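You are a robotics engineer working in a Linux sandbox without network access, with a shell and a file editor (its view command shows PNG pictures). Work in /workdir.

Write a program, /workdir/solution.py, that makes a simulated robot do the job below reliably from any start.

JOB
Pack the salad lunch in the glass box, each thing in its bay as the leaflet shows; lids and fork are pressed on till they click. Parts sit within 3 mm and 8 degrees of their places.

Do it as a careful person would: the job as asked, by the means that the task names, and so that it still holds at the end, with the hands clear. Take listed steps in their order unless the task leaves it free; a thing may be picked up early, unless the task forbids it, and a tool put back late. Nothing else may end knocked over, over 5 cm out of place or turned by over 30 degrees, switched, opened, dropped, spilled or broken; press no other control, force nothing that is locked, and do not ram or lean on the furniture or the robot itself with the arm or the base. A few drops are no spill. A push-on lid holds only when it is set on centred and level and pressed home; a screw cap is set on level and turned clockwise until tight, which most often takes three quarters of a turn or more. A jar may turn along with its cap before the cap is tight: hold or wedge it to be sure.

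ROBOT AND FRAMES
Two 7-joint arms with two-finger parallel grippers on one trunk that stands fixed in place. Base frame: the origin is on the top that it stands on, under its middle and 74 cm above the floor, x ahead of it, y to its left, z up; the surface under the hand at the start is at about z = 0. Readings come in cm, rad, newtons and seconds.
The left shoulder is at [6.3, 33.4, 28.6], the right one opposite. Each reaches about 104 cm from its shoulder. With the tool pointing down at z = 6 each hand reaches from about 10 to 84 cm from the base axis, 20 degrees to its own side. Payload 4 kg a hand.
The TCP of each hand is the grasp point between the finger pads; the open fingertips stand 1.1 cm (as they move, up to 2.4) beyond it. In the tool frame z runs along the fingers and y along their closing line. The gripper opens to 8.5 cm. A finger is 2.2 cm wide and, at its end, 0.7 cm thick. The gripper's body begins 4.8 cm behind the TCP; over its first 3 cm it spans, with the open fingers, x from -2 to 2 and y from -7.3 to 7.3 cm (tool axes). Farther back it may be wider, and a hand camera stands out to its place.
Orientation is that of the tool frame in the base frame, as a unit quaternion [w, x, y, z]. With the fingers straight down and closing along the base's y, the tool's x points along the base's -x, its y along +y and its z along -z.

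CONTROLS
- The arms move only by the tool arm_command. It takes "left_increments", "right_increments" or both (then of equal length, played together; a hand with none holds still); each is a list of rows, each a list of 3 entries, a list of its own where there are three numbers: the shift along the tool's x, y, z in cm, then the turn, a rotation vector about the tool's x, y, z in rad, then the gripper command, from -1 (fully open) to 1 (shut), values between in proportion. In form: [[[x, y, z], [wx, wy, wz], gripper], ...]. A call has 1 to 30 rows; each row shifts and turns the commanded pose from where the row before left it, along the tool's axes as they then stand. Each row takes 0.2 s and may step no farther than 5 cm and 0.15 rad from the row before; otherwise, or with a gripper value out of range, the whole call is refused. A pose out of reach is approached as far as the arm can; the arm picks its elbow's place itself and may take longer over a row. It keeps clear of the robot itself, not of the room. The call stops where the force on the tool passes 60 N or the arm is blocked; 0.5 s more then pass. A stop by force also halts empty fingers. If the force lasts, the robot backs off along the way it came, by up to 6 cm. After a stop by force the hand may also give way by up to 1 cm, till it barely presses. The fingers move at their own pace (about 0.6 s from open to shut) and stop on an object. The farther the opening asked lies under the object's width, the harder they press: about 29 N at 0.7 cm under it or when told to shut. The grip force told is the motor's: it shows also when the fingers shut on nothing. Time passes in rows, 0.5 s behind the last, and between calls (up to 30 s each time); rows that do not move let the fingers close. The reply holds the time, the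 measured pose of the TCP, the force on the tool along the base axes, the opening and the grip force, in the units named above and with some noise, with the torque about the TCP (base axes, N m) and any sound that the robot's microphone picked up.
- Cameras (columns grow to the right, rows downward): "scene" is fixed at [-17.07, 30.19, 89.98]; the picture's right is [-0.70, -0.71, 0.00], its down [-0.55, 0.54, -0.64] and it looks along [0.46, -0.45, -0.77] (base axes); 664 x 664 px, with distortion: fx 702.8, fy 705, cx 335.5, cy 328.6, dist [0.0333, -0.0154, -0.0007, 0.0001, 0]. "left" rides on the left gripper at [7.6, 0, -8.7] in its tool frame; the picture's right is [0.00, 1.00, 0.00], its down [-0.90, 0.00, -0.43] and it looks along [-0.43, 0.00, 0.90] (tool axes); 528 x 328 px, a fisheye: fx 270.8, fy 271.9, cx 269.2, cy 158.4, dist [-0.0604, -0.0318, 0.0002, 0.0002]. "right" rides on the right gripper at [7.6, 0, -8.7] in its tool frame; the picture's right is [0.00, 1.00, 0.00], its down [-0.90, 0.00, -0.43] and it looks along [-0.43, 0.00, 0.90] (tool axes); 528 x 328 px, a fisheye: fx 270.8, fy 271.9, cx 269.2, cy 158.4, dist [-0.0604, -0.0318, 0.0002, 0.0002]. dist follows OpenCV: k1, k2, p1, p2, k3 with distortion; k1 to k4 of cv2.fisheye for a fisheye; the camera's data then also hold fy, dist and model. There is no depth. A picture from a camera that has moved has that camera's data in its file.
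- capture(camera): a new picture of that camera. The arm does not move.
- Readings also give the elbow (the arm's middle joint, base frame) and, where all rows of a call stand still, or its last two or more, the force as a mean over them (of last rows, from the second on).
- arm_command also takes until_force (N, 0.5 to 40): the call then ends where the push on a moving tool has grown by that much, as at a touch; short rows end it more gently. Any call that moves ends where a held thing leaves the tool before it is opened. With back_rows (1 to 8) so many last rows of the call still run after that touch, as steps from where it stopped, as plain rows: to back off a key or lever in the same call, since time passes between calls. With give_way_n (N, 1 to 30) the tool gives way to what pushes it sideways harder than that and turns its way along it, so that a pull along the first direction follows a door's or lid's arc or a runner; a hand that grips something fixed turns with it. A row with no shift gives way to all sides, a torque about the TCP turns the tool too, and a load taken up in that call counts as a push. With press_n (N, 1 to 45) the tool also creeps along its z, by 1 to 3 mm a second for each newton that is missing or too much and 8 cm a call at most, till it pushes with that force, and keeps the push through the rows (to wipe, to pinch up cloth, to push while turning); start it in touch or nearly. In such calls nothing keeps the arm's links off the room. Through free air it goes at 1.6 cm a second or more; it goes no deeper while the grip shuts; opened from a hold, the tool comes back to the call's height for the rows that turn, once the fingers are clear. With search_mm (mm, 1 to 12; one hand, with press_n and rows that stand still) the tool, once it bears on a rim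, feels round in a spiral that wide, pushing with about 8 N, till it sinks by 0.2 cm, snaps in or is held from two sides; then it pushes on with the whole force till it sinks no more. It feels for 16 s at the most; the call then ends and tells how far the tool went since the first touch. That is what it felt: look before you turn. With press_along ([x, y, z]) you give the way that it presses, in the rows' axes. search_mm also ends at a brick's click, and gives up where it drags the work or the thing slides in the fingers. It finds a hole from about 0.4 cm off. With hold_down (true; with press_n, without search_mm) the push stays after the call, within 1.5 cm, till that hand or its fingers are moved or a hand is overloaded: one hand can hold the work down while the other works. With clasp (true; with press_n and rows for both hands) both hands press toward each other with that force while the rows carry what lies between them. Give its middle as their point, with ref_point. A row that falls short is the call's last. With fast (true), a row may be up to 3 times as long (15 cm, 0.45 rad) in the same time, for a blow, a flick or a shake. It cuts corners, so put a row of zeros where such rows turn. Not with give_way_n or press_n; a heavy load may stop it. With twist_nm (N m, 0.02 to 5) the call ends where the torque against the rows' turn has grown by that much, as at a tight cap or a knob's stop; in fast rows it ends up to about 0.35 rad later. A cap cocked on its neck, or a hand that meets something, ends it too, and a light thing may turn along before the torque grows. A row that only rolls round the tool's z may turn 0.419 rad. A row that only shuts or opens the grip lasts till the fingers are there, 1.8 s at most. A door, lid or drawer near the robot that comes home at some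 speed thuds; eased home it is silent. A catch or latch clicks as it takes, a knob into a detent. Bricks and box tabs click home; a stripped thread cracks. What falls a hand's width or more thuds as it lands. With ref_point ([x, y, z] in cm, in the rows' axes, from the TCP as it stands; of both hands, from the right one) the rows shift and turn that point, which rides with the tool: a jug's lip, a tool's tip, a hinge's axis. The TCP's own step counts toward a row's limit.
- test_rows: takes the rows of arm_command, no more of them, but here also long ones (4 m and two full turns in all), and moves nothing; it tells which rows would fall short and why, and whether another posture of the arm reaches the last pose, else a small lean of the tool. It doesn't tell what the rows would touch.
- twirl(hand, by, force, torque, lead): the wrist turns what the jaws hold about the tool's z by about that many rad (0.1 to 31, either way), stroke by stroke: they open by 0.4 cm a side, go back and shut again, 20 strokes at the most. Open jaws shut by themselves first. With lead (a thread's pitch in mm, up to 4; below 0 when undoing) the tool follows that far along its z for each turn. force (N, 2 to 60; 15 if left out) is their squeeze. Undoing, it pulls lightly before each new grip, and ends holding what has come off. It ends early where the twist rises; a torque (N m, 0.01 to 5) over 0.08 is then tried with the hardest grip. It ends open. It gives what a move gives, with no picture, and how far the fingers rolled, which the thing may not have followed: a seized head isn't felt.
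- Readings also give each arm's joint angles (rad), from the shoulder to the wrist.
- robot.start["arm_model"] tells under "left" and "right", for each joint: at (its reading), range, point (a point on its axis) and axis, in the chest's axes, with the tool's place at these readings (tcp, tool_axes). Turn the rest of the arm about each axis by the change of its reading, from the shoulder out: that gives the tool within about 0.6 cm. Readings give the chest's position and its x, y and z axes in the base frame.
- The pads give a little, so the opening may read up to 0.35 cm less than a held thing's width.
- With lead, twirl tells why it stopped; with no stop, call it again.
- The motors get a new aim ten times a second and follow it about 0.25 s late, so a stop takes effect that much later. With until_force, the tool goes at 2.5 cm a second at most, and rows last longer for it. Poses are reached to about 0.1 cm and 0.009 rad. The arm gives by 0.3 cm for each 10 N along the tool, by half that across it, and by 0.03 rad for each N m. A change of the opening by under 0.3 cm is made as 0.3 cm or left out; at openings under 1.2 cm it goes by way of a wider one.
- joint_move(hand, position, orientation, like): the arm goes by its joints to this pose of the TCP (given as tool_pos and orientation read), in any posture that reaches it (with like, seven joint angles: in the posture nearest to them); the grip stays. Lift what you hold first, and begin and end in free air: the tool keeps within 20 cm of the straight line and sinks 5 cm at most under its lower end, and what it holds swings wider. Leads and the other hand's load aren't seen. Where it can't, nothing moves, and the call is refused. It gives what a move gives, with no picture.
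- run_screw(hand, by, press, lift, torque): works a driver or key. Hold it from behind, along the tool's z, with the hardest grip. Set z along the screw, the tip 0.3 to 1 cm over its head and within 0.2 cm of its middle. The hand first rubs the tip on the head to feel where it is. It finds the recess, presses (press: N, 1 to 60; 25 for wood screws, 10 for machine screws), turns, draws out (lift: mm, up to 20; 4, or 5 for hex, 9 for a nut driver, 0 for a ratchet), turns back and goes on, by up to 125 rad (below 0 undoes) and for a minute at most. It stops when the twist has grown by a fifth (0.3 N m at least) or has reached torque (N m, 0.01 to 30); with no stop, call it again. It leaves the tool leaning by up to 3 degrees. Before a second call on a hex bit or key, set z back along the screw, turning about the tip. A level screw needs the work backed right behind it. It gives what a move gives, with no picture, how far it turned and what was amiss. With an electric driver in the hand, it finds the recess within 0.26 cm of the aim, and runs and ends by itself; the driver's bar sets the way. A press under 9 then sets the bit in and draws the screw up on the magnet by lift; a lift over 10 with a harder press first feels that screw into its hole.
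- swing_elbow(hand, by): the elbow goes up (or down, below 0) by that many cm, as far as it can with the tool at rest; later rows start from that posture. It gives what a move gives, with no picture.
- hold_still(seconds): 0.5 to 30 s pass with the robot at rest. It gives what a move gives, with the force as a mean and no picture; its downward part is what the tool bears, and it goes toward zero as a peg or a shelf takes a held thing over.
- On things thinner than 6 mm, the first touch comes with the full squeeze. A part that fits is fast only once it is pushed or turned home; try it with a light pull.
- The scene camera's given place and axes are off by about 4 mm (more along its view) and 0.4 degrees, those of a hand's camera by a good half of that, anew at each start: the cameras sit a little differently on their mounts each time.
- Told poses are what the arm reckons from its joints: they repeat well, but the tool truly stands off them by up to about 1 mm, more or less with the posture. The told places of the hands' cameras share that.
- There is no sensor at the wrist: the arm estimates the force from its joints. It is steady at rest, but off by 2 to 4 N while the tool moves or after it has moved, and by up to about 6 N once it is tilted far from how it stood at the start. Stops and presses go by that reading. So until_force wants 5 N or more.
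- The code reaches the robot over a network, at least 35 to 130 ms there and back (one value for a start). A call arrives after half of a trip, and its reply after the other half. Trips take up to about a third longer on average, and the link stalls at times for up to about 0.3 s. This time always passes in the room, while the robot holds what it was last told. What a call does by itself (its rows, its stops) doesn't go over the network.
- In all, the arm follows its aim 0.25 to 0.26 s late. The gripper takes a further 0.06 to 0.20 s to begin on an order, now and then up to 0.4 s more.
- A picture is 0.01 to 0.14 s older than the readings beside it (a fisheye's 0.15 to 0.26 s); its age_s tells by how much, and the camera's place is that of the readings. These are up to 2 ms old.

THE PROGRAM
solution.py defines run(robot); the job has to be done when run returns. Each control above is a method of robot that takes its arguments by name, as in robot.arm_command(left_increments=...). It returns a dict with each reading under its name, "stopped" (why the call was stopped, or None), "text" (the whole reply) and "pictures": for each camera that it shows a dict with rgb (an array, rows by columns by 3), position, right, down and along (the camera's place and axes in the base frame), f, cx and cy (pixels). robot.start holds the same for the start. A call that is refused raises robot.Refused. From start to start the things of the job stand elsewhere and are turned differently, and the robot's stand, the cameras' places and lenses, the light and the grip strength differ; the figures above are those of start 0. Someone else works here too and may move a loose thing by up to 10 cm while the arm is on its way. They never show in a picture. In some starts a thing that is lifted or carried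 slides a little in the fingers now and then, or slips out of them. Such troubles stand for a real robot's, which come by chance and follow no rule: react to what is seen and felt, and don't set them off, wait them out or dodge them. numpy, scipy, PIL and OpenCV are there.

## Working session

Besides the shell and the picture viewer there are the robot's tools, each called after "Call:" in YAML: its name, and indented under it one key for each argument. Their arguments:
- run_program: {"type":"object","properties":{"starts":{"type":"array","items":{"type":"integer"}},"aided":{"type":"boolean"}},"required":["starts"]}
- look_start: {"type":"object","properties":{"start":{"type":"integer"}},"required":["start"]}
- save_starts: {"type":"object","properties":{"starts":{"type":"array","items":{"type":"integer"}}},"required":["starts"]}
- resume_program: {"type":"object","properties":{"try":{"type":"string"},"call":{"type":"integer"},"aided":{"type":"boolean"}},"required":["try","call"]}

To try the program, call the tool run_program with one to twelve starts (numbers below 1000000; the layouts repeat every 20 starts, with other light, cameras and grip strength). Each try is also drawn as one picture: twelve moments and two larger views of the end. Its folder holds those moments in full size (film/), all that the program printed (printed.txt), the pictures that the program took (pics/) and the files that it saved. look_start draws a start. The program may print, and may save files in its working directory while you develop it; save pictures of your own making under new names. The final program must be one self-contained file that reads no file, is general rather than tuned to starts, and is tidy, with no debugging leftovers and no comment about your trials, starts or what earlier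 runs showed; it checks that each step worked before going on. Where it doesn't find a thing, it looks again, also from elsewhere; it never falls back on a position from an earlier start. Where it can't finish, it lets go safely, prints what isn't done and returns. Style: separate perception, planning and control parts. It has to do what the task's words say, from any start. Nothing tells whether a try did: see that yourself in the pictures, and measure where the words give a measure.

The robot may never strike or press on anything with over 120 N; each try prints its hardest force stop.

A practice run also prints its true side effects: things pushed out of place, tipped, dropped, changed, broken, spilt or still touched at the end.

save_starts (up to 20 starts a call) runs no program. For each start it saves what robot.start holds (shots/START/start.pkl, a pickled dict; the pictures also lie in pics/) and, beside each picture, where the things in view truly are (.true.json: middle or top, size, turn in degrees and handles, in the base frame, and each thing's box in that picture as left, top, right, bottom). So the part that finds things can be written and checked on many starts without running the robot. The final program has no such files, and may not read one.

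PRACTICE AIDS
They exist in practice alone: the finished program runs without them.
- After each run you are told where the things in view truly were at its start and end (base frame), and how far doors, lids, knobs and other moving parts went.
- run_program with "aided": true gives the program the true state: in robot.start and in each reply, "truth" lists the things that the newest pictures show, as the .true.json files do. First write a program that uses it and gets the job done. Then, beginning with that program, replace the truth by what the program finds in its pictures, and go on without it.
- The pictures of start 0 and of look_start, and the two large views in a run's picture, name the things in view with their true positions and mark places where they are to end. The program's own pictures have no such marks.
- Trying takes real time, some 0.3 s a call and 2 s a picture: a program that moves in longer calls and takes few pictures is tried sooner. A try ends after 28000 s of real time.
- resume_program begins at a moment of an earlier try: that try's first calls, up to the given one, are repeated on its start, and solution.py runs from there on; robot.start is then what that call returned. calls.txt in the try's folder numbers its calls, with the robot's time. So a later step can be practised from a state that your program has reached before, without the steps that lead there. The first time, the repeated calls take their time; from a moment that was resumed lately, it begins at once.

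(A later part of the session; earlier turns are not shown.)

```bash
    def resting_poses(self, axes):
        return [self.kind.resting(x, y, z, about_z(turn * DEG) @ axes)
                for x, y, z in self.free_spots() for turn in range(0, 360, 30)]

    def next_move(self, goals, side_costs):
        """A move to one of the goals, or else to a free spot at which it is easier to grip."""
        pose = self.thing.pose
        move = self.best_move(pose, goals, side_costs)
        if move or self.kind in DIVIDERS:
            return move
        upright = self.resting_poses(np.eye(3))
        move = self.best_move(pose, upright, side_costs)
        if move or not has_fallen(pose):
            return move
        lying = [each for each in self.resting_poses(pose[:3, :3])[::2] if self.best_move(each, upright, side_costs)]
        return self.best_move(pose, lying, side_costs)

    def pressing_site(self, side):
        """A site at which the shut fingers stand on the middle of the thing."""
        top = {POT_LID: 1.1, BOX_LID: 2.0, FORK: 0.9}[self.kind]
        turns = ANY_WAY if self.kind is POT_LID else ACROSS
        tools = [self.thing.pose @ frame((0, 0, top + 0.2 + tip_reach(0)), tool_axes(turn * DEG)) for turn in turns]
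        sites = []
        for tool in tools:
            high = shifted(tool, UP * (CARRYING_HEIGHT + 1 - self.thing.pose[2, 3] - top))
            arm, room = self.fit_arm(side, tool, high), gap(transform(tool, finger_points(0)), 0.0, self.solids)
            if arm and room > 0.2:
                sites.append(Site(tool, shifted(tool, UP), Stop(high, arm[0]), 0.0, arm[1] - min(room, 1.0)))
        return min(sites, key=lambda site: site.cost, default=None)
E
cat > parts/60_hand.py <<'E'


# =============================================================================================
# Control
# =============================================================================================

TOUCH = 6.0
GENTLE_PINCH = 0.27


class Trouble(Exception):
    """A step did not go as planned; the hand stands still and may try something else."""


class Hand:
    """One arm with its gripper and camera. It keeps track of the pose that it was last told."""

    def __init__(self, robot, side):
        self.robot, self.side, self.clicks = robot, side, 0
        self.read(robot.start)
        self.aim, self.grip = self.pose, -1.0
        self.camera = Camera()
        self.thing = self.held = self.width = None

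    def read(self, reply):
        w, x, y, z = reply[f"{self.side}_orientation"]
        self.pose = frame(reply[f"{self.side}_tool_pos"], Rotation.from_quat([x, y, z, w]).as_matrix())
        self.joints = np.array(reply[f"{self.side}_joint angles"])
        self.opening = reply[f"{self.side}_opening"]
        self.squeeze = reply[f"{self.side}_gripper_force"]
        self.clicks += any(line.startswith("heard") and ("snap" in line or "click" in line)
                           for line in reply["text"].splitlines())
        return reply

    def call(self, control, **arguments):
        try:
            return self.read(control(**arguments))
        except self.robot.Refused as refusal:
            raise Trouble(f"a move was refused: {refusal}") from refusal

    def points(self):
        """Points on the fingers and on what they hold, in the tool frame."""
        load = [] if self.thing is None else [solid.placed(self.held).corners() for solid in self.thing.kind.solids]
        return np.vstack([finger_points(self.opening)[::3], *load])

    def look(self):
        """A picture from the hand's camera, once the arm has come to rest."""
        self.call(self.robot.hold_still, seconds=0.5)
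        picture = self.robot.capture(camera=self.side)["pictures"][self.side]
        arm = [Cover(solid, None) for solid in arm_solids(self.side, self.joints)[:4]]
        return View(picture, self.camera, self.pose, self.opening, arm)

    def play(self, rows, **options):
        return self.call(self.robot.arm_command, **{f"{self.side}_increments": rows}, **options)

    def still_rows(self, count):
        return [[[0, 0, 0], [0, 0, 0], self.grip]] * count

    def jump(self, stop):
        """Go to a stop by the joints."""
        x, y, z, w = Rotation.from_matrix(stop.tool[:3, :3]).as_quat()
        reply = self.call(self.robot.joint_move, hand=self.side, position=stop.tool[:3, 3].tolist(),
                          orientation=[w, x, y, z], like=stop.posture.joints.tolist())
        self.aim = self.pose if reply["stopped"] else stop.tool
        if reply["stopped"]:
            raise Trouble(f"the arm stopped: {reply['stopped']}")

    def slide(self, target, step=2.0, until_force=None):
        """Go straight to a pose. Returns False if a touch ended the move before."""
        shift, turn = target[:3, 3] - self.aim[:3, 3], difference(self.aim, target)[3:]
        count = max(math.ceil(np.linalg.norm(shift) / step), math.ceil(np.linalg.norm(turn) / 0.12), 1)
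        count = min(count, 30)
        rows = [[(shift @ self.aim[:3, :3] @ rotation(turn * row / count) / count).tolist(),
                 (turn / count).tolist(), self.grip] for row in range(count)]
        reply = self.play(rows, **({"until_force": until_force} if until_force else {}))
        short, astray = "out of reach" in reply["text"], math.dist(self.pose[:3, 3], target[:3, 3]) > 0.5
        self.aim = self.pose if short or astray or reply["stopped"] else target
        if short:
            raise Trouble("the arm fell short of its aim")
        if reply["stopped"] and not (until_force and "as much as was asked" in reply["text"]):
            raise Trouble(f"the arm stopped: {reply['stopped']}")
        return not reply["stopped"]

    def set_opening(self, width):
        self.grip = float(np.clip(1 - 2 * width / FULLY_OPEN, -1, 1))
        if self.play(self.still_rows(2))["stopped"]:
            self.aim = self.pose

    def close_on(self, width, gently):
        """Shut the fingers on something of this width. Returns whether they hold it."""
        self.width = width
        self.set_opening(width - GENTLE_PINCH if gently else 0)
        if gently and self.squeeze < 2.5 and self.opening > width - 0.4:
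            self.set_opening(width - GENTLE_PINCH - 0.15)
        return self.holds()

    def holds(self):
        return self.squeeze > 1.0 and abs(self.opening - self.width) < min(0.5, 0.6 * self.width)

    def press_down(self, forces, travel):
        """Press harder and harder till something clicks, but sink no farther than the travel."""
        clicks, start = self.clicks, self.pose[2, 3]
        for force in forces:
            self.play(self.still_rows(3), press_n=force, press_along=(-UP @ self.pose[:3, :3]).tolist())
            self.aim = self.pose
            if self.clicks > clicks or start - self.pose[2, 3] > travel:
                break
        return self.clicks > clicks
E
cat > parts/70_job.py <<'E'


# =============================================================================================
# The job
# =============================================================================================

SURVEYS = [((44, 22), (29, 22), (14, 22)), ((40, 40), (24, 42), (36, 2), (18, 6))]
PLACE_TOLERANCE, TURN_TOLERANCE = 0.22, 5.5 * DEG
ATTEMPTS = 9


class Job:
    def __init__(self, robot):
        self.hands = {side: Hand(robot, side) for side in SIDES}
        self.world, self.active = World(), None

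    # ---- moving -----------------------------------------------------------------------------

    def obstacles(self, hand):
        """What the hand has to keep clear of on its ways through the air."""
        other = next(each for each in self.hands.values() if each is not hand)
        tall = [solid for solid in self.world.solids(hand.thing) if solid.corners()[:, 2].max() > 7]
        unseen = LEAFLET_ZONE if self.world.one(LEAFLET).pose is None else []
        return CLUTTER + MAST + list(COLUMNS.values()) + tall + unseen + arm_solids(other.side, other.joints)

    def travel(self, hand, stop):
        stops = route(hand.side, hand.joints, stop, hand.points(), self.obstacles(hand))
        if stops is None:
            raise Trouble("there is no clear way for the arm")
        for each in stops:
            hand.jump(each)

    def take_turn(self, side):
        """The hand of this side, once the other one is out of the way."""
        hand = self.hands[side]
        if self.active not in (None, hand):
            self.travel(self.active, parking_stop(self.active.side))
        self.active = hand
        return hand

    def rise(self, hand):
        """Straight up, till the hand and its load are above all that stands on the table."""
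        missing = CARRYING_HEIGHT - transform(hand.pose, hand.points())[:, 2].min()
        if missing > 0.5:
            hand.slide(shifted(hand.aim, UP * missing))

    # ---- looking ----------------------------------------------------------------------------

    def survey(self, spots, height=50):
        """Views from high above, by both hands."""
        views = []
        for side in sorted(SIDES, key=lambda side: self.hands[side] is not self.active):
            hand = self.take_turn(side)
            hand.set_opening(FULLY_OPEN)
            for x, y in spots:
                self.travel(hand, survey_stop(side, x, y * OUTWARD[side], height))
                views.append(hand.look())
        return views

    def look_round(self, hand, target, count, distance, slants, used=None):
        """Views of a point from several sides, other than those used so far."""
        used = [] if used is None else used
        for extra in (0, 4, 9):
            stops = viewpoints(hand.side, target, distance + extra, slants, hand.points(), self.obstacles(hand))
            if len(stops) > count:
                break
        else:
            raise Trouble("the hand cannot look at that place")
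        views = []
        for _ in range(count):
            used.append(next_azimuth(stops, used, hand.joints))
            self.travel(hand, stops.pop(used[-1]))
            views.append(hand.look())
        return views

    def find(self, things, views):
        """Search the views, and then new ones from elsewhere, till these things are all found."""
        for spots in (None, SURVEYS[1], SURVEYS[0]):
            views = views + self.survey(spots, 42) if spots else views
            things = [thing for thing in things if not (views and self.world.search(thing, views))]
            if not things:
                break
        return things

    def get_ready(self):
        """Find everything, and learn from the box how the cameras sit on the hands."""
        world = self.world
        self.take_turn(max(SIDES, key=lambda side: self.hands[side].pose[1, 3] * OUTWARD[side]))
        self.take_turn(next(side for side in SIDES if side != self.active.side))
        views = self.survey(SURVEYS[0])
        for hand in self.hands.values():
            hand.camera.balance([view for view in views if view.camera is hand.camera])
        if world.box in self.find([world.one(LEAFLET), world.one(BOX_LID), world.box], views):
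            raise Trouble("the box is not to be found")
        if world.box.pose[1, 0] > 0:
            world.box.pose = world.box.pose @ level(0, 0, 0, math.pi)
        for side in sorted(SIDES, key=lambda side: self.hands[side] is not self.active):
            views += self.calibrate(self.take_turn(side))
        self.find([thing for thing in world.things if thing is not world.box], views)
        world.rails = [DIVIDER_RAIL.placed(thing.pose) for thing in world.known() if thing.kind in DIVIDERS]

    def calibrate(self, hand):
        box = self.world.box
        for _ in range(3):
            views = self.look_round(hand, box.middle - UP * 1.5, 5, 27, (24, 34, 14))
            found = calibrate(hand.camera, box.pose, views, self.world.covers(box))
            if found.score > 0.6:
                self.world.put(box, found.pose)
                return views
            hand.camera.offset[:] = 0
            self.find([box], views[-2:])
        raise Trouble("the box cannot be measured")

    def locate(self, hand, thing):
        """Measure a thing closely, and make sure that its neighbours are still where they were."""
        world, used = self.world, []
        hand.set_opening(FULLY_OPEN)
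        in_box = math.dist(thing.middle[:2], world.box.middle[:2]) < 8
        distance, slants = 20 + 0.3 * thing.kind.size[0], (14, 24, 34) if in_box else (24, 34, 14)
        views = self.look_round(hand, thing.middle, 2, distance, slants, used)
        if not world.measure(thing, views) or tilt_of(thing.pose) > 8 * DEG:
            if world.measure(thing, views[-1:]) or world.measure(thing, views):
                views = views + self.look_round(hand, thing.middle, 2, distance + 2, (34, 24, 14), used)
            if not world.measure(thing, views):
                mistake = thing.middle
                if not world.search(thing, views[-1:]) and self.find([thing], []):
                    thing.pose = None
                elif math.dist(mistake, thing.middle) < 1:
                    thing.mistakes.append(mistake)
                raise Trouble(f"the {thing.kind.name} is not where it was")
        self.check_neighbours(thing, views)

    def check_neighbours(self, thing, views):
        world = self.world
        loose = [other for other in world.known(thing) if not other.packed and other.kind not in (LEAFLET, *BOARDS)
                 and math.dist(other.middle, thing.middle) < 25]
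        gone = [other for other in loose if not world.follow(other, views)]
        self.find(gone, views)

    # ---- handling ---------------------------------------------------------------------------

    def pick(self, hand, thing, move):
        """Take the thing, after a last look from just above it."""
        site, kind = move.pick, thing.kind
        hand.set_opening(site.opening)
        self.travel(hand, site.high)
        if not hand.slide(site.near, until_force=TOUCH):
            raise Trouble("the fingers met something above the thing")
        spread = (0.3, 0.3, 0.03, 0.002, 0.002, 0.02 if kind.period else 0.002)
        seen = fit(kind, thing.pose, [hand.look()], self.world.covers(thing), spread, (9, 6, 4, 3, 2))
        if seen.count > WELL_SEEN and seen.score < POOR_FIT:
            raise Trouble(f"the {kind.name} has moved")
        if seen.score > GOOD_FIT:
            thing.pose = seen.pose
        tool = thing.pose @ move.grasp.tool
        hand.slide(shifted(tool, site.near[:3, 3] - site.tool[:3, 3]))
        if not hand.slide(tool, 0.4, TOUCH) and math.dist(hand.pose[:3, 3], tool[:3, 3]) > 0.25:
            raise Trouble(f"the fingers met something beside the {kind.name}")
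        if not hand.close_on(move.grasp.width, kind in SOFT):
            hand.set_opening(site.opening)
            raise Trouble(f"the fingers missed the {kind.name}")
        hand.thing, hand.held = thing, inverse(hand.pose) @ thing.pose
        hand.held = centred(kind, hand.held, inverse(move.grasp.tool))
        hand.slide(site.near, 0.6)
        hand.slide(site.high.tool, 1.2)

    def check_hold(self, hand):
        """Look at what the hand holds, and at the box. Returns whether the box is where it was."""
        thing, view = hand.thing, hand.look()
        if not hand.holds():
            raise Trouble(f"the {thing.kind.name} has slipped out")
        hand.held = held_pose(thing.kind, hand.held, view, self.world.covers(thing)).pose
        thing.pose = hand.pose @ hand.held
        return self.world.follow(self.world.one(BOX_LID) if thing.kind is FORK else self.world.box, [view])

    def set_down(self, hand, move, goals, place):
        """Bring the held thing to a goal. With a place, the goals follow what holds that place."""
        thing, site, goal = hand.thing, move.drop, move.goal
        for _ in range(3):
            self.travel(hand, site.high)
            hand.slide(site.near, 1.0)
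            before = self.goal_of(place) if place else np.eye(4)
            if self.check_hold(hand):
                goal = (self.goal_of(place) if place else np.eye(4)) @ inverse(before) @ goal
                if self.lower(hand, goal, site, place is not None):
                    return
                self.rise(hand)
            else:
                self.rise(hand)
                self.relocate_box(hand)
            grasp = move.grasp._replace(tool=inverse(hand.held))
            goals = alike_poses(thing.kind, self.goal_of(place)) if place else goals
            site, goal = Planner(self.world, thing).best_drop(hand.side, grasp, goals)
            if site is None:
                break
        raise Trouble(f"the {thing.kind.name} does not go into its place")

    def lower(self, hand, goal, site, final):
        """Lower the held thing onto its goal, press it home if it clicks there, and let go."""
        thing = hand.thing
        tool, clicks = goal @ inverse(hand.held), hand.clicks
        pressing = final and thing.kind in CLICKING
        hand.slide(shifted(tool, UP * (site.near[2, 3] - site.tool[2, 3])))
        if hand.slide(shifted(tool, UP * 0.7), 0.3, TOUCH):
            hand.slide(shifted(tool, UP * (0.03 if thing.kind in SOFT else -0.25)), 0.1, TOUCH)
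        if hand.pose[2, 3] - tool[2, 3] > (0.5 if pressing else 0.35):
            return False
        if pressing and hand.clicks == clicks:
            hand.press_down((10, 15, 19, 23, 27), 0.6)
        thing.clicked = hand.clicks > clicks
        thing.pose = goal
        self.let_go(hand, site.opening)
        return True

    def let_go(self, hand, opening):
        hand.thing = None
        hand.set_opening(opening)
        hand.slide(shifted(hand.aim, UP * 4), 0.8)
        self.rise(hand)

    def relocate_box(self, hand):
        box = self.world.box
        for _ in range(2):
            views = self.look_round(hand, box.middle, 2, 30, (14, 24))
            hand.thing.pose = hand.pose @ hand.held
            if self.world.measure(box, views):
                return
            self.world.search(box, views)
        raise Trouble("the box is not where it was")

    def press_home(self, hand, thing):
        """Press with the shut fingertips on the middle of a lid or of the fork."""
        site = Planner(self.world, thing).pressing_site(hand.side)
        if site is None:
            raise Trouble(f"the fingers cannot reach the top of the {thing.kind.name}")
        hand.set_opening(0)
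        self.travel(hand, site.high)
        hand.slide(site.near, 1.0, TOUCH)
        clicks = hand.clicks
        hand.slide(shifted(site.tool, -UP * 0.6), 0.1, TOUCH)
        thing.clicked = hand.clicks > clicks or hand.press_down((15, 22, 29, 36), 0.6)
        hand.slide(shifted(hand.aim, UP * 3), 0.8)
        self.rise(hand)

    def recover(self):
        """After trouble: leave what is held at a safe place, and come up clear of the things."""
        hand = self.active
        thing = hand.thing
        if thing and not hand.holds():
            thing.pose, hand.thing = hand.pose @ hand.held, None
            thing.pose = thing.kind.resting(*thing.middle[:2], 0, about_z(yaw_of(thing.pose)))
        self.rise(hand)
        if hand.thing:
            planner = Planner(self.world, thing)
            grasp = Grasp(inverse(hand.held), hand.width, 0)
            goals = [thing.origin] + ([] if thing.kind in DIVIDERS else planner.resting_poses(np.eye(3)))
            site, goal = planner.best_drop(hand.side, grasp, goals)
            if site is None:
                raise Trouble(f"there is no place to leave the {thing.kind.name}")
            self.travel(hand, site.high)
            hand.slide(site.near, 1.0)
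            if not self.lower(hand, goal, site, False):
                thing.pose = hand.pose @ hand.held
                self.let_go(hand, site.opening)

    # ---- the steps --------------------------------------------------------------------------

    def goal_of(self, place):
        return self.world.one(place.holder).pose @ place.pose

    def sits(self, thing, place):
        """Whether the thing was last seen at its place."""
        kind, goal = thing.kind, self.goal_of(place)
        off = transform(inverse(goal), thing.middle) - kind.middle
        turns = [np.linalg.norm(difference(pose, thing.pose)[3:]) for pose in alike_poses(kind, goal)]
        turn = min(turns) if kind.period else tilt_of(thing.pose)
        slack = 2 if thing.clicked else 1
        return np.linalg.norm(off[:2]) < slack * PLACE_TOLERANCE and abs(off[2]) < 0.35 and turn < slack * TURN_TOLERANCE

    def choose(self, place):
        """Of the things of its kind that are still loose, the one to put at a place."""
        things = [thing for thing in self.world.things if thing.kind is place.kind and not thing.packed]
        return min(things, key=lambda thing: math.dist(thing.middle, self.world.box.middle)
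                   if thing.pose is not None else math.inf)

    def advance(self, thing, place, failures):
        """Look at the thing and do the next thing that it needs. Returns True if it needs nothing."""
        if thing.pose is None and self.find([thing], []):
            raise Trouble(f"the {thing.kind.name} is not to be found")

        def plan(penalty):
            costs = {side: 0 if self.hands[side] is self.active else penalty for side in SIDES}
            goals = alike_poses(thing.kind, self.goal_of(place))
            return Planner(self.world, thing, failures).next_move(goals, costs), goals

        near_place = math.dist(thing.pose[:3, 3], self.goal_of(place)[:3, 3]) < 1
        rough = None if near_place else plan(0.1)[0]
        hand = self.take_turn(rough.side) if rough else self.active
        self.locate(hand, thing)
        if self.sits(thing, place):
            if thing.kind not in CLICKING or thing.clicked:
                return True
            self.press_home(hand, thing)
            return False
        move, goals = plan(0.7)
        if move is None:
            raise Trouble(f"the {thing.kind.name} cannot be gripped where it is")
        hand, thing.origin = self.take_turn(move.side), thing.pose
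        failures.append(move.pick.tool)
        self.pick(hand, thing, move)
        failures.pop()
        final = any(move.goal is goal for goal in goals)
        self.set_down(hand, move, goals if final else [move.goal], place if final else None)
        return False

    def pack(self, place):
        thing, failures, last_trouble = self.choose(place), [], "it does not stay at its place"
        for _ in range(ATTEMPTS):
            try:
                if self.advance(thing, place, failures):
                    thing.packed = True
                    return
            except Trouble as trouble:
                last_trouble = trouble
                print(f"Trying again, since {trouble}.")
                self.recover()
        raise Trouble(str(last_trouble))

    def run(self):
        steps = list(LEAFLET_STEPS)
        try:
            self.get_ready()
            while steps:
                self.pack(steps[0])
                steps.pop(0)
            print("The lunch is packed.")
        except Trouble as trouble:
            print(f"Giving up, since {trouble}. Not packed: {', '.join(step.kind.name for step in steps)}.")
        self.withdraw()

    def withdraw(self):
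        for hand in self.hands.values():
            try:
                self.rise(hand)
                self.travel(hand, parking_stop(hand.side))
            except Trouble as trouble:
                print(f"The {hand.side} hand stays where it is, since {trouble}.")


def run(robot):
    Job(robot).run()
E
cat >> parts/23_search.py <<'E'


def centred(kind, held, planned):
    """How a thing sits in the tool frame once the pads have squared it up between them."""
    middle = transform(held, kind.middle)
    pitch = rotation_vector(held[:3, :3] @ planned[:3, :3].T)[1]
    axes = about_y(pitch) @ planned[:3, :3]
    return frame(middle * (1, 0, 1) - axes @ kind.middle, axes)
E
cat > debug.py <<'E'


# ---- development hooks (never part of the final program) ----
import pickle, time, traceback, sys, zlib
np.set_printoptions(precision=2, suppress=True, linewidth=200)
DBG = dict(truth=[], n=0, job=None, t=0.0)
TNAME = {BOX: 'glass lunch box', LONG_DIVIDER: 'long divider', SHORT_DIVIDER: 'short divider', LETTUCE: 'lettuce chunk', EGG: 'boiled egg half',
         DRESSING: 'dressing pot', BACON: 'bacon pot', POT_LID: 'pot lid', BOX_LID: 'lunch box lid', FORK: 'travel fork'}
def say(*a): print(f"{DBG['t']:.0f}", f"#{DBG['calls']}", *a, flush=True)
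def vs_truth(kind, pose):
    ts = [t for t in DBG['truth'] if t['name'] == TNAME.get(kind)]
    if not ts or pose is None: return ''
    mid = transform(pose, kind.middle); t = min(ts, key=lambda t: np.linalg.norm(mid - t['centre']))
    dy = wrapped(yaw_of(pose) - t['yaw'] * DEG, 2 * math.pi if kind in (FORK, EGG, LETTUCE) else math.pi) / DEG * (kind.period > 0)
    return f"err {mid - t['centre']} y{dy:.0f} t{tilt_of(pose) / DEG:.0f}/{t['tilt']}"
class Spy:
    def __init__(s, robot): s.r = robot; s.start = robot.start; s.Refused = robot.Refused; DBG['calls'] = 0
    def __getattr__(s, name):
        def f(**kw):
            DBG['calls'] += 1
            rep = getattr(s.r, name)(**kw)
            DBG['t'] = rep.get('time', DBG['t'])
            if name == 'capture': DBG['truth'] = rep.get('truth') or []; DBG['pic'] = rep['pictures'][kw['camera']]
            for l in rep['text'].split('\n'):
                if l.startswith('heard') or (l.startswith('stopped') and 'as much as was asked' not in l) or 'out of reach' in l: say('  !', name, l[:130])
            return rep
        return f
def hook(owner, name, after):
    old = owner[name] if isinstance(owner, dict) else getattr(owner, name)
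    def new(*a, **k):
        t0 = time.process_time(); r = old(*a, **k); DBG['dt'] = time.process_time() - t0
        after(r, *a, **k); return r
    if isinstance(owner, dict): owner[name] = new
    else: setattr(owner, name, new)
def _look(view, hand):
    DBG['n'] += 1; view.n = DBG['n']; w = DBG['job'].world
    pic = dict(DBG['pic']); pic['rgb'] = cv2.imencode('.png', pic['rgb'])[1]
    pickle.dump(dict(pic=pic, side=hand.side, tool=view.tool, opening=view.opening, joints=hand.joints, truth=DBG['truth'], offset=hand.camera.offset, white=hand.camera.white,
                     things=[(t.pose, t.packed) for t in w.things], held=hand.held if hand.thing else None, holding=w.things.index(hand.thing) if hand.thing else None,
                     caller=[f.name for f in traceback.extract_stack()[-5:-2]]), open(f"v{view.n:03d}.pkl", 'wb'))
hook(Hand, 'look', _look)
ids = lambda views: [v.n for v in views]
hook(World, 'search', lambda r, w, t, views, *a: (not r or DBG.get('ready') or (DBG['truth'] and 0)) and say('search', t.kind.name, r, ids(views)[-3:], t.middle if r else '', vs_truth(t.kind, t.pose)))
hook(Job, 'get_ready', lambda r, j: (DBG.update(ready=1), say('ready', [h.camera.offset.round(3) for h in j.hands.values()])))
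hook(globals(), 'settle', lambda r, *a: DBG.update(score=(round(r.score, 2), r.count)))
hook(globals(), 'fit', lambda r, *a, **k: DBG.update(fit=(round(r.score, 2), r.count), fitpose=r.pose))
hook(World, 'measure', lambda r, w, t, views: say('measure', t.kind.name, r, ids(views), DBG['score'], t.middle, vs_truth(t.kind, t.pose)))
def _follow(r, w, t, views):
    if not r or (t.kind in (BOX, BOX_LID) and len(views) == 1): say('  follow', t.kind.name, r, ids(views), DBG['fit'], vs_truth(t.kind, t.pose))
hook(World, 'follow', _follow)
hook(globals(), 'held_pose', lambda r, kind, held, view, covers: say('  held', view.n, round(r.score, 2), r.count, 'slid', DBG['fit'], 'moved', transform(r.pose, kind.middle) - transform(held, kind.middle), (rotation_vector(r.pose[:3, :3] @ held[:3, :3].T) / DEG).round(0), vs_truth(kind, view.tool @ r.pose)))
def _move(m, p, goals, costs):
    if m is None: say('plan', p.kind.name, None, f"{DBG['dt']:.1f}s")
    elif max(costs.values()) > .3: say('plan', p.kind.name, m.side, 'final' if any(m.goal is g for g in goals) else f'stage {m.goal[:3,3]} t{tilt_of(m.goal)/DEG:.0f}', f"cost {m.grasp.cost:.1f}+{m.pick.cost:.1f}+{m.drop.cost:.1f} lean {math.acos(-m.pick.tool[2,2])/DEG:.0f}/{math.acos(min(1,-m.drop.tool[2,2]))/DEG:.0f} open {m.pick.opening:.1f}/{m.drop.opening:.1f} {DBG['dt']:.1f}s")
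hook(Planner, 'next_move', _move)
hook(Hand, 'close_on', lambda r, h, w, g: say('  grip', r, h.opening, h.squeeze, 'last look', DBG['n'], DBG['fit'], vs_truth(DBG['thing'].kind, DBG['thing'].pose)))
hook(Hand, 'press_down', lambda r, h, f, t: say('  press', r, h.pose[:3, 3]))
_pick = Job.pick
def pick(job, hand, thing, move):
    DBG['thing'] = thing; return _pick(job, hand, thing, move)
Job.pick = pick
_let = Job.let_go
def let_go(job, hand, opening):
    t = hand.thing; say('  let go', 'off', transform(hand.pose @ hand.held, t.kind.middle) - t.middle, hand.opening, hand.squeeze); return _let(job, hand, opening)
Job.let_go = let_go
_lower = Job.lower
def lower(job, hand, goal, site, final):
    held = hand.held; r = _lower(job, hand, goal, site, final)
    if not r: say('  lower blocked at', (hand.pose @ held)[:3, 3] - goal[:3, 3])
    return r
Job.lower = lower
def run(robot):
    job = DBG['job'] = Job(Spy(robot))
    try: job.run()
    except Exception: traceback.print_exc(file=sys.stdout)
    say('pictures', DBG['n'], 'cpu', round(time.process_time()))
E
cat > build.sh <<'E'
#!/bin/bash
cd /workdir/dev
if [ "$1" = final ]; then cat parts/[0-9]*.py > ../solution.py; else cat parts/[0-9]*.py debug.py > ../solution.py; fi
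python3 -m py_compile ../solution.py && wc -l ../solution.py
E
chmod +x build.sh; ./build.sh
cat > t12.py <<'E'
from t9 import *
for n in map(int,sys.argv[1:]):
    vs,cams,T=ready(n,True); W=World(); V=[v for v in vs if v.label!='start']; used=[]
    for th in W.things:
        ts=[t for t in T[NAME[th.kind]] if not any(t is u for u in used) and (th.kind not in BOARDS or t['size'][0]==th.kind.size[0])]
        t=ts[0]; used.append(t); th.t=t; th.pose=tpose(t)@frame((0,-2.3*(th.kind is LEAFLET),0))
        if th.kind in BOARDS or th.kind is BOX: th.pose[2,3]=0
    for th in W.things:
        if th.t['tilt']>0: W.measure(th,best_views(V,th.middle,4))
        elif th.kind not in FIXTURES: th.pose[2,3]=1.2*(th.pose[2,3]>.6)
    W.rails=[DIVIDER_RAIL.placed(t.pose) for t in W.things if t.kind in DIVIDERS]
    out=[]; t0=time.time()
    for pl in LEAFLET_STEPS:
        th=min([t for t in W.things if t.kind is pl.kind and not t.packed],key=lambda t:math.dist(t.middle,W.box.middle))
        goals=alike_poses(th.kind,W.one(pl.holder).pose@pl.pose); s=''
        for k in range(4):
            m=Planner(W,th).next_move(goals,{'left':0,'right':0})
            if m is None: s+='**NONE'; th.pose=goals[0]; break
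            s+=f"{m.side[0]}{m.grasp.cost+m.pick.cost:.1f}+{m.drop.cost:.1f}"; th.pose=m.goal
            if any(m.goal is g for g in goals): break
            s+='>'
        th.packed=True; out.append(s)
    print(n,f'{time.time()-t0:.0f}s',' '.join(out))
E
./par.sh t12.py
```

```text
1734 ../solution.py
0 19s r0.4+0.0 r0.0+0.0 l0.1+0.0 l0.0+0.8 r0.0+0.9 l0.3+0.2 l0.3+0.2 l0.2+0.8 l0.7+0.8 r0.1+0.0 r0.3+0.4
1 16s l0.4+0.0 r0.0+0.0 l0.1+0.0 r0.6+0.8 r0.0+0.9 l0.3+0.2 l0.3+0.2 l0.4+0.8 l0.0+0.8 r0.1+0.0 r0.7+0.4
2 25s l0.4+0.1 l0.1+0.2 l0.1+0.0 r0.1+0.8 r0.0+0.8 r0.3+0.2 l0.3+0.3 l0.0+0.8 l0.3+0.8 r0.0+0.0 r0.9+1.1
3 17s l0.5+0.0 l0.3+0.0 l0.2+0.0 r0.0+0.8 r0.0+0.9 l0.3+0.2 l0.3+0.3 l0.7+0.8 l0.0+0.9 l0.0+0.0 r0.8+1.0
4 22s l0.5+0.1 l0.1+0.1 l0.1+0.1 r0.0+0.8 r0.1+0.8 l1.9+0.0>l0.3+0.3 r0.3+0.2 l0.4+0.8 l0.2+1.0 r0.1+0.0 r0.5+0.7
5 17s l0.5+0.0 r0.0+0.0 l0.2+0.1 r0.0+0.8 r0.0+0.8 l0.3+0.3 l0.3+0.4 l0.0+0.8 l0.0+0.9 r0.2+0.0 r0.8+0.4
6 19s l0.4+0.0 l0.1+0.0 l0.1+0.0 r0.0+0.8 r0.0+0.8 l0.3+0.2 l0.3+0.2 l0.7+0.8 l0.7+0.8 l0.0+0.0 r0.7+0.4
7 17s r0.4+0.0 l0.1+0.0 r0.0+0.0 r0.0+0.9 l1.4+0.0>l0.1+0.9 r0.3+0.2 l0.4+0.2 r1.4+0.8 r0.6+0.8 r0.0+0.0 r0.3+0.4
8 21s l0.4+0.2 l0.3+0.1 l0.1+0.1 l0.6+1.1 r0.0+0.9 r0.3+0.2 r0.3+0.2 l0.0+0.9 l0.0+0.9 r0.0+0.0 r0.8+1.0
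9 17s r0.4+0.0 r0.0+0.0 l0.1+0.0 r0.1+0.8 r0.0+0.9 r0.3+0.4 l0.4+0.2 l1.1+0.9 r0.6+0.8 r0.0+0.0 r0.3+0.4
10 18s l0.5+0.0 r0.0+0.0 l0.1+0.0 r0.0+0.8 r0.0+0.9 l0.3+0.2 l0.3+0.2 l0.0+0.8 l0.7+0.8 r0.1+0.0 r0.3+0.4
11 23s l0.4+0.0 l0.1+0.1 l0.1+0.0 r1.4+1.2 r0.2+0.8 l0.3+0.3 l2.6+0.0>l1.6+0.0>l0.3+0.2 l0.0+0.8 l0.0+0.8 l0.0+0.0 l1.0+0.7
12 24s l0.4+0.2 l0.1+0.1 l0.3+0.1 l0.0+0.9 r0.0+0.9 r0.3+0.2 r0.6+0.3 l0.7+0.8 l0.4+0.9 l0.0+0.1 r0.8+1.0
13 15s l0.6+0.0 r0.0+0.1 l0.3+0.0 r0.0+0.9 r0.0+1.1 l0.3+0.2 l0.3+0.2 l0.0+0.8 l0.7+0.8 l0.0+0.0 r0.8+0.7
14 20s l0.6+0.0 l0.3+0.0 l0.3+0.0 r0.2+0.8 r0.0+0.9 l1.6+0.0>l1.0+0.3 l0.3+0.2 l0.0+0.8 l0.7+0.8 l0.0+0.0 r0.9+0.7
15 19s l0.4+0.1 l0.1+0.1 l0.1+0.0 r0.0+0.8 r0.0+0.8 l0.3+0.2 l0.3+0.3 l0.0+0.8 l0.0+0.9 l0.0+0.0 l0.8+1.1
16 18s l0.6+0.0 r0.2+0.0 l0.3+0.0 r0.0+0.8 r0.0+0.9 l0.3+0.3 l0.3+0.2 l0.7+0.8 l0.0+0.8 l0.2+0.0 r0.5+0.7
17 17s l0.4+0.1 l0.3+0.0 l0.1+0.0 l0.0+1.0 r0.0+0.9 l0.3+0.2 r0.3+0.2 l0.0+0.8 l0.0+0.8 r0.0+0.0 l0.7+0.8
18 21s l0.5+0.0 l0.1+0.1 l0.1+0.0 l0.2+0.8 r0.0+0.9 l0.3+0.2 l0.3+0.3 l0.5+0.8 l0.2+0.9 r0.1+0.0 r1.0+1.3
19 20s l0.5+0.0 l0.1+0.0 l0.1+0.0 r0.0+0.8 r0.0+0.9 l0.3+0.2 l0.3+0.3 l0.0+0.8 l0.2+0.9 r0.0+0.0 l0.8+1.0
```

Call:
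run_program:
  starts: [0,4]
  aided: true

```text
start 0: the program ran to its end; ended at 282 s after 123 calls; force stops 0; side effects: lunch divider is still touched; picture: runs/015_start0/film.png
truly, at the start (base frame, cm): glass lunch box middle [29.4, -9.6, 3.2], turned 170.0 degrees; long divider middle [34.8, 28.0, 3.6], turned 1.0 degrees; short divider middle [34.9, 22.7, 3.6], turned 1.0 degrees; short divider middle [34.9, 17.4, 3.6], turned 1.0 degrees; lettuce chunk middle [37.0, 7.8, 3.1], turned 16.0 degrees; boiled egg half middle [29.4, 4.4, 2.3], turned 101.0 degrees; dressing pot middle [22.6, -25.6, 2.9], turned -91.0 degrees; bacon pot middle [22.5, -33.1, 2.9], turned -91.0 degrees; pot lid middle [19.9, -41.8, 1.8], turned -26.0 degrees; pot lid middle [29.9, -32.5, 1.8], turned 86.0 degrees; lunch box lid middle [38.6, -48.5, 2.6], turned -147.0 degrees; travel fork middle [24.5, 22.2, 1.7], turned -87.0 degrees; lunch leaflet middle [58.3, -11.8, 13.3], turned -89.0 degrees; prep board middle [31.3, -37.7, 0.6], turned -91.0 degrees; prep board middle [32.9, 17.5, 1.1], turned -89.0 degrees
truly, at the end (base frame, cm): glass lunch box middle [29.3, -9.7, 3.2], turned 170.0 degrees; long divider middle [15.3, -61.0, 27.7], turned 110.0 degrees; short divider middle [34.9, 22.7, 3.6], turned 1.0 degrees; short divider middle [34.9, 17.4, 3.6], turned 1.0 degrees; lettuce chunk middle [37.0, 7.8, 3.1], turned 16.0 degrees; boiled egg half middle [29.4, 4.4, 2.3], turned 101.0 degrees; dressing pot middle [22.6, -25.6, 2.9], turned -91.0 degrees; bacon pot middle [22.5, -33.1, 2.9], turned -91.0 degrees; pot lid middle [19.9, -41.8, 1.8], turned -26.0 degrees; pot lid middle [29.9, -32.5, 1.8], turned 86.0 degrees; lunch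 box lid middle [38.6, -48.5, 2.6], turned -147.0 degrees; travel fork middle [24.5, 22.2, 1.7], turned -87.0 degrees; prep board middle [31.3, -37.7, 0.6], turned -91.0 degrees
121 #54 search short divider False [14, 15, 16]  
190 #81 ready [array([-0.14,  0.09,  0.25,  0.  ,  0.  ,  0.  ]), array([ 0.04, -0.02, -0.14, -0.  ,  0.  ,  0.  ])]
210 #89 measure long divider True [25, 26] (0.64, 181) [34.86 28.12  3.63] err [0.06 0.12 0.03] y-0 t0/0
210 #89 plan long divider right final cost 0.4+0.0+0.0 lean 0/0 open 2.3/1.5 0.1s
230 #97   grip True 0.33 24.0 last look 27 (0.54, 100) err [0.1  0.05 0.03] y-0 t0/0
242 #103   held 28 0.59 21 slid (0.59, 21) moved [-0.11  0.09 -2.2 ] [ -0. -17.  -0.] err [ 0.08 -0.2   2.17] y-0 t17/0
242 #103   follow glass box True [28] (0.59, 21) err [ 0.02  0.05 -0.05] y-0 t0/0
245 #105   lower blocked at [ 0.03 -0.18  1.44]
256 #111   held 29 0.57 21 slid (0.59, 25) moved [ 0.4  -0.02  0.01] [-0.  0. -0.] err [0.09 0.04 1.54] y0 t0/0
256 #111   follow glass box True [29] (0.59, 25) err [ 0.02 -0.25 -0.05] y-0 t0/0
258 #113   lower blocked at [0.11 0.3  1.59]
264 #118   held 30 0.55 21 slid (0.55, 20) moved [ 0.01 -0.02  0.  ] [-0. -0. -0.] err [0.13 0.08 1.56] y0 t0/1
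264 #118   follow glass box True [30] (0.55, 20) err [ 0.12  0.05 -0.05] y-0 t0/0
266 #120   lower blocked at [0.03 0.03 1.54]
Trying again, since the long divider does not go into its place.
Giving up, since there is no place to leave the long divider. Not packed: long divider, short divider, short divider, lettuce, egg, dressing pot, bacon pot, pot lid, pot lid, box lid, fork.
282 #123 pictures 30 cpu 21

start 4: the program ran to its end; ended at 2016 s after 966 calls; force stops 0; side effects: none; picture: runs/015_start4/film.png
truly, at the start (base frame, cm): glass lunch box middle [23.2, 6.8, 3.2], turned -166.0 degrees; long divider middle [33.5, 44.1, 3.6], turned 9.0 degrees; short divider middle [34.3, 38.9, 3.6], turned 9.0 degrees; short divider middle [35.2, 33.7, 3.6], turned 9.0 degrees; lettuce chunk middle [43.7, 19.0, 2.6], turned -140.0 degrees; boiled egg half middle [38.8, 27.4, 2.3], turned 24.0 degrees; dressing pot middle [37.8, -4.0, 2.1], turned 25.0 degrees; bacon pot middle [25.2, -6.0, 2.3], turned -163.0 degrees; pot lid middle [8.6, -21.4, 0.6], turned -29.0 degrees; pot lid middle [23.1, -34.6, 1.8], turned -90.0 degrees; lunch box lid middle [38.7, -29.6, 2.6], turned 77.0 degrees; travel fork middle [24.1, 36.8, 1.7], turned -78.0 degrees; prep board middle [31.9, -23.0, 0.6], turned -90.0 degrees; lunch leaflet middle [59.6, 7.0, 13.3], turned -87.0 degrees; prep board middle [33.2, 33.5, 1.1], turned -81.0 degrees
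truly, at the end (base frame, cm): glass lunch box middle [23.0, 6.7, 3.2], turned -166.0 degrees; long divider middle [23.0, 6.8, 3.1], turned -76.0 degrees; short divider middle [18.3, 5.5, 3.1], turned 14.0 degrees; short divider middle [27.7, 7.9, 3.1], turned 14.0 degrees; lettuce chunk middle [28.4, 5.0, 2.6], turned -166.0 degrees; boiled egg half middle [26.8, 11.0, 1.8], turned -166.0 degrees; dressing pot middle [19.1, 2.1, 2.4], turned 92.0 degrees; bacon pot middle [17.5, 8.9, 2.4], turned -104.0 degrees; pot lid middle [19.1, 2.1, 3.9], turned -136.0 degrees; pot lid middle [23.5, -36.1, 1.8], turned -88.0 degrees; lunch box lid middle [39.3, -29.8, 2.6], turned 79.0 degrees; travel fork middle [24.1, 36.8, 1.7], turned -78.0 degrees; prep board middle [33.2, 33.4, 1.1], turned -81.0 degrees
]
Trying again, since the pot lid does not go into its place.
1799 #862   let go off [-0.03 -0.03  0.01] 4.91 27.8
1821 #872 measure pot lid True [140, 141] (0.77, 111) [ 23.61 -35.9    1.4 ] err [ 0.01  0.   -0.4 ] y-0 t0/0
1821 #872 plan pot lid left final cost 0.4+0.0+0.8 lean 8/8 open 6.9/5.6 5.0s
1841 #880   grip True 4.91 27.7 last look 142 (0.43, 78) err [-0.01  0.03 -0.39] y-0 t0/0
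1854 #886   held 143 0.72 60 slid (0.7, 59) moved [ 0.06  0.01 -0.02] [-0. -0.  0.] err [-0.03 -0.09 -0.33] y-0 t0/0
1854 #886   follow glass box True [143] (0.25, 8) err [-0.01  0.   -0.5 ] y0 t0/0
1860 #889   lower blocked at [-0.03 -0.01  0.56]
1864 #894   held 144 0.71 62 slid (0.7, 61) moved [-0.02  0.03 -0.01] [-0. -0.  0.] err [-0.04 -0.09 -0.31] y-0 t0/0
1864 #894   follow glass box True [144] (0.29, 10) err [-0.01  0.   -0.5 ] y0 t0/0
1870 #897   lower blocked at [-0.02 -0.03  0.58]
1875 #902   held 145 0.71 59 slid (0.7, 59) moved [ 0. -0.  0.] [0. 0. 0.] err [ 0.01 -0.09 -0.32] y-0 t0/0
1875 #902   follow glass box True [145] (0.32, 10) err [-0.01  0.   -0.5 ] y0 t0/0
1880 #905   lower blocked at [ 0.04 -0.04  0.58]
Trying again, since the pot lid does not go into its place.
1896 #911   let go off [-0.    0.02  0.02] 4.91 28.5
1918 #921 measure pot lid True [146, 147] (0.7, 111) [ 23.54 -35.95   1.33] err [ 0.04 -0.05 -0.47] y-0 t0/0
1918 #921 plan pot lid left final cost 0.4+0.0+0.8 lean 8/8 open 6.9/5.6 4.8s
1939 #929   grip True 4.91 27.7 last look 148 (0.47, 79) err [ 0.04 -0.07 -0.44] y-0 t0/0
1952 #935   held 149 0.7 59 slid (0.71, 58) moved [ 0.09  0.05 -0.03] [-0. -0. -0.] err [-0.   -0.05 -0.38] y-0 t0/0
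1952 #935   follow glass box True [149] (0.25, 4) err [-0.01  0.   -0.5 ] y0 t0/0
1958 #938   lower blocked at [0.   0.02 0.52]
1963 #943   held 150 0.71 61 slid (0.72, 61) moved [-0.   -0.03 -0.03] [ 0. -0. -0.] err [-0.01 -0.08 -0.39] y-0 t0/0
1963 #943   follow glass box True [150] (0.33, 7) err [-0.01  0.   -0.5 ] y0 t0/0
1969 #946   lower blocked at [ 0.02 -0.    0.57]
1974 #951   held 151 0.73 60 slid (0.74, 59) moved [ 0.04 -0.01 -0.02] [ 0. -0. -0.] err [-0.   -0.01 -0.36] y-0 t0/0
1974 #951   follow glass box True [151] (0.31, 6) err [-0.01  0.   -0.5 ] y0 t0/0
1979 #954   lower blocked at [-0.01 -0.07  0.59]
Trying again, since the pot lid does not go into its place.
1995 #960   let go off [ 0.03 -0.1   0.1 ] 4.91 27.5
Giving up, since the pot lid does not go into its place. Not packed: pot lid, box lid, fork.
2016 #966 pictures 151 cpu 202
```

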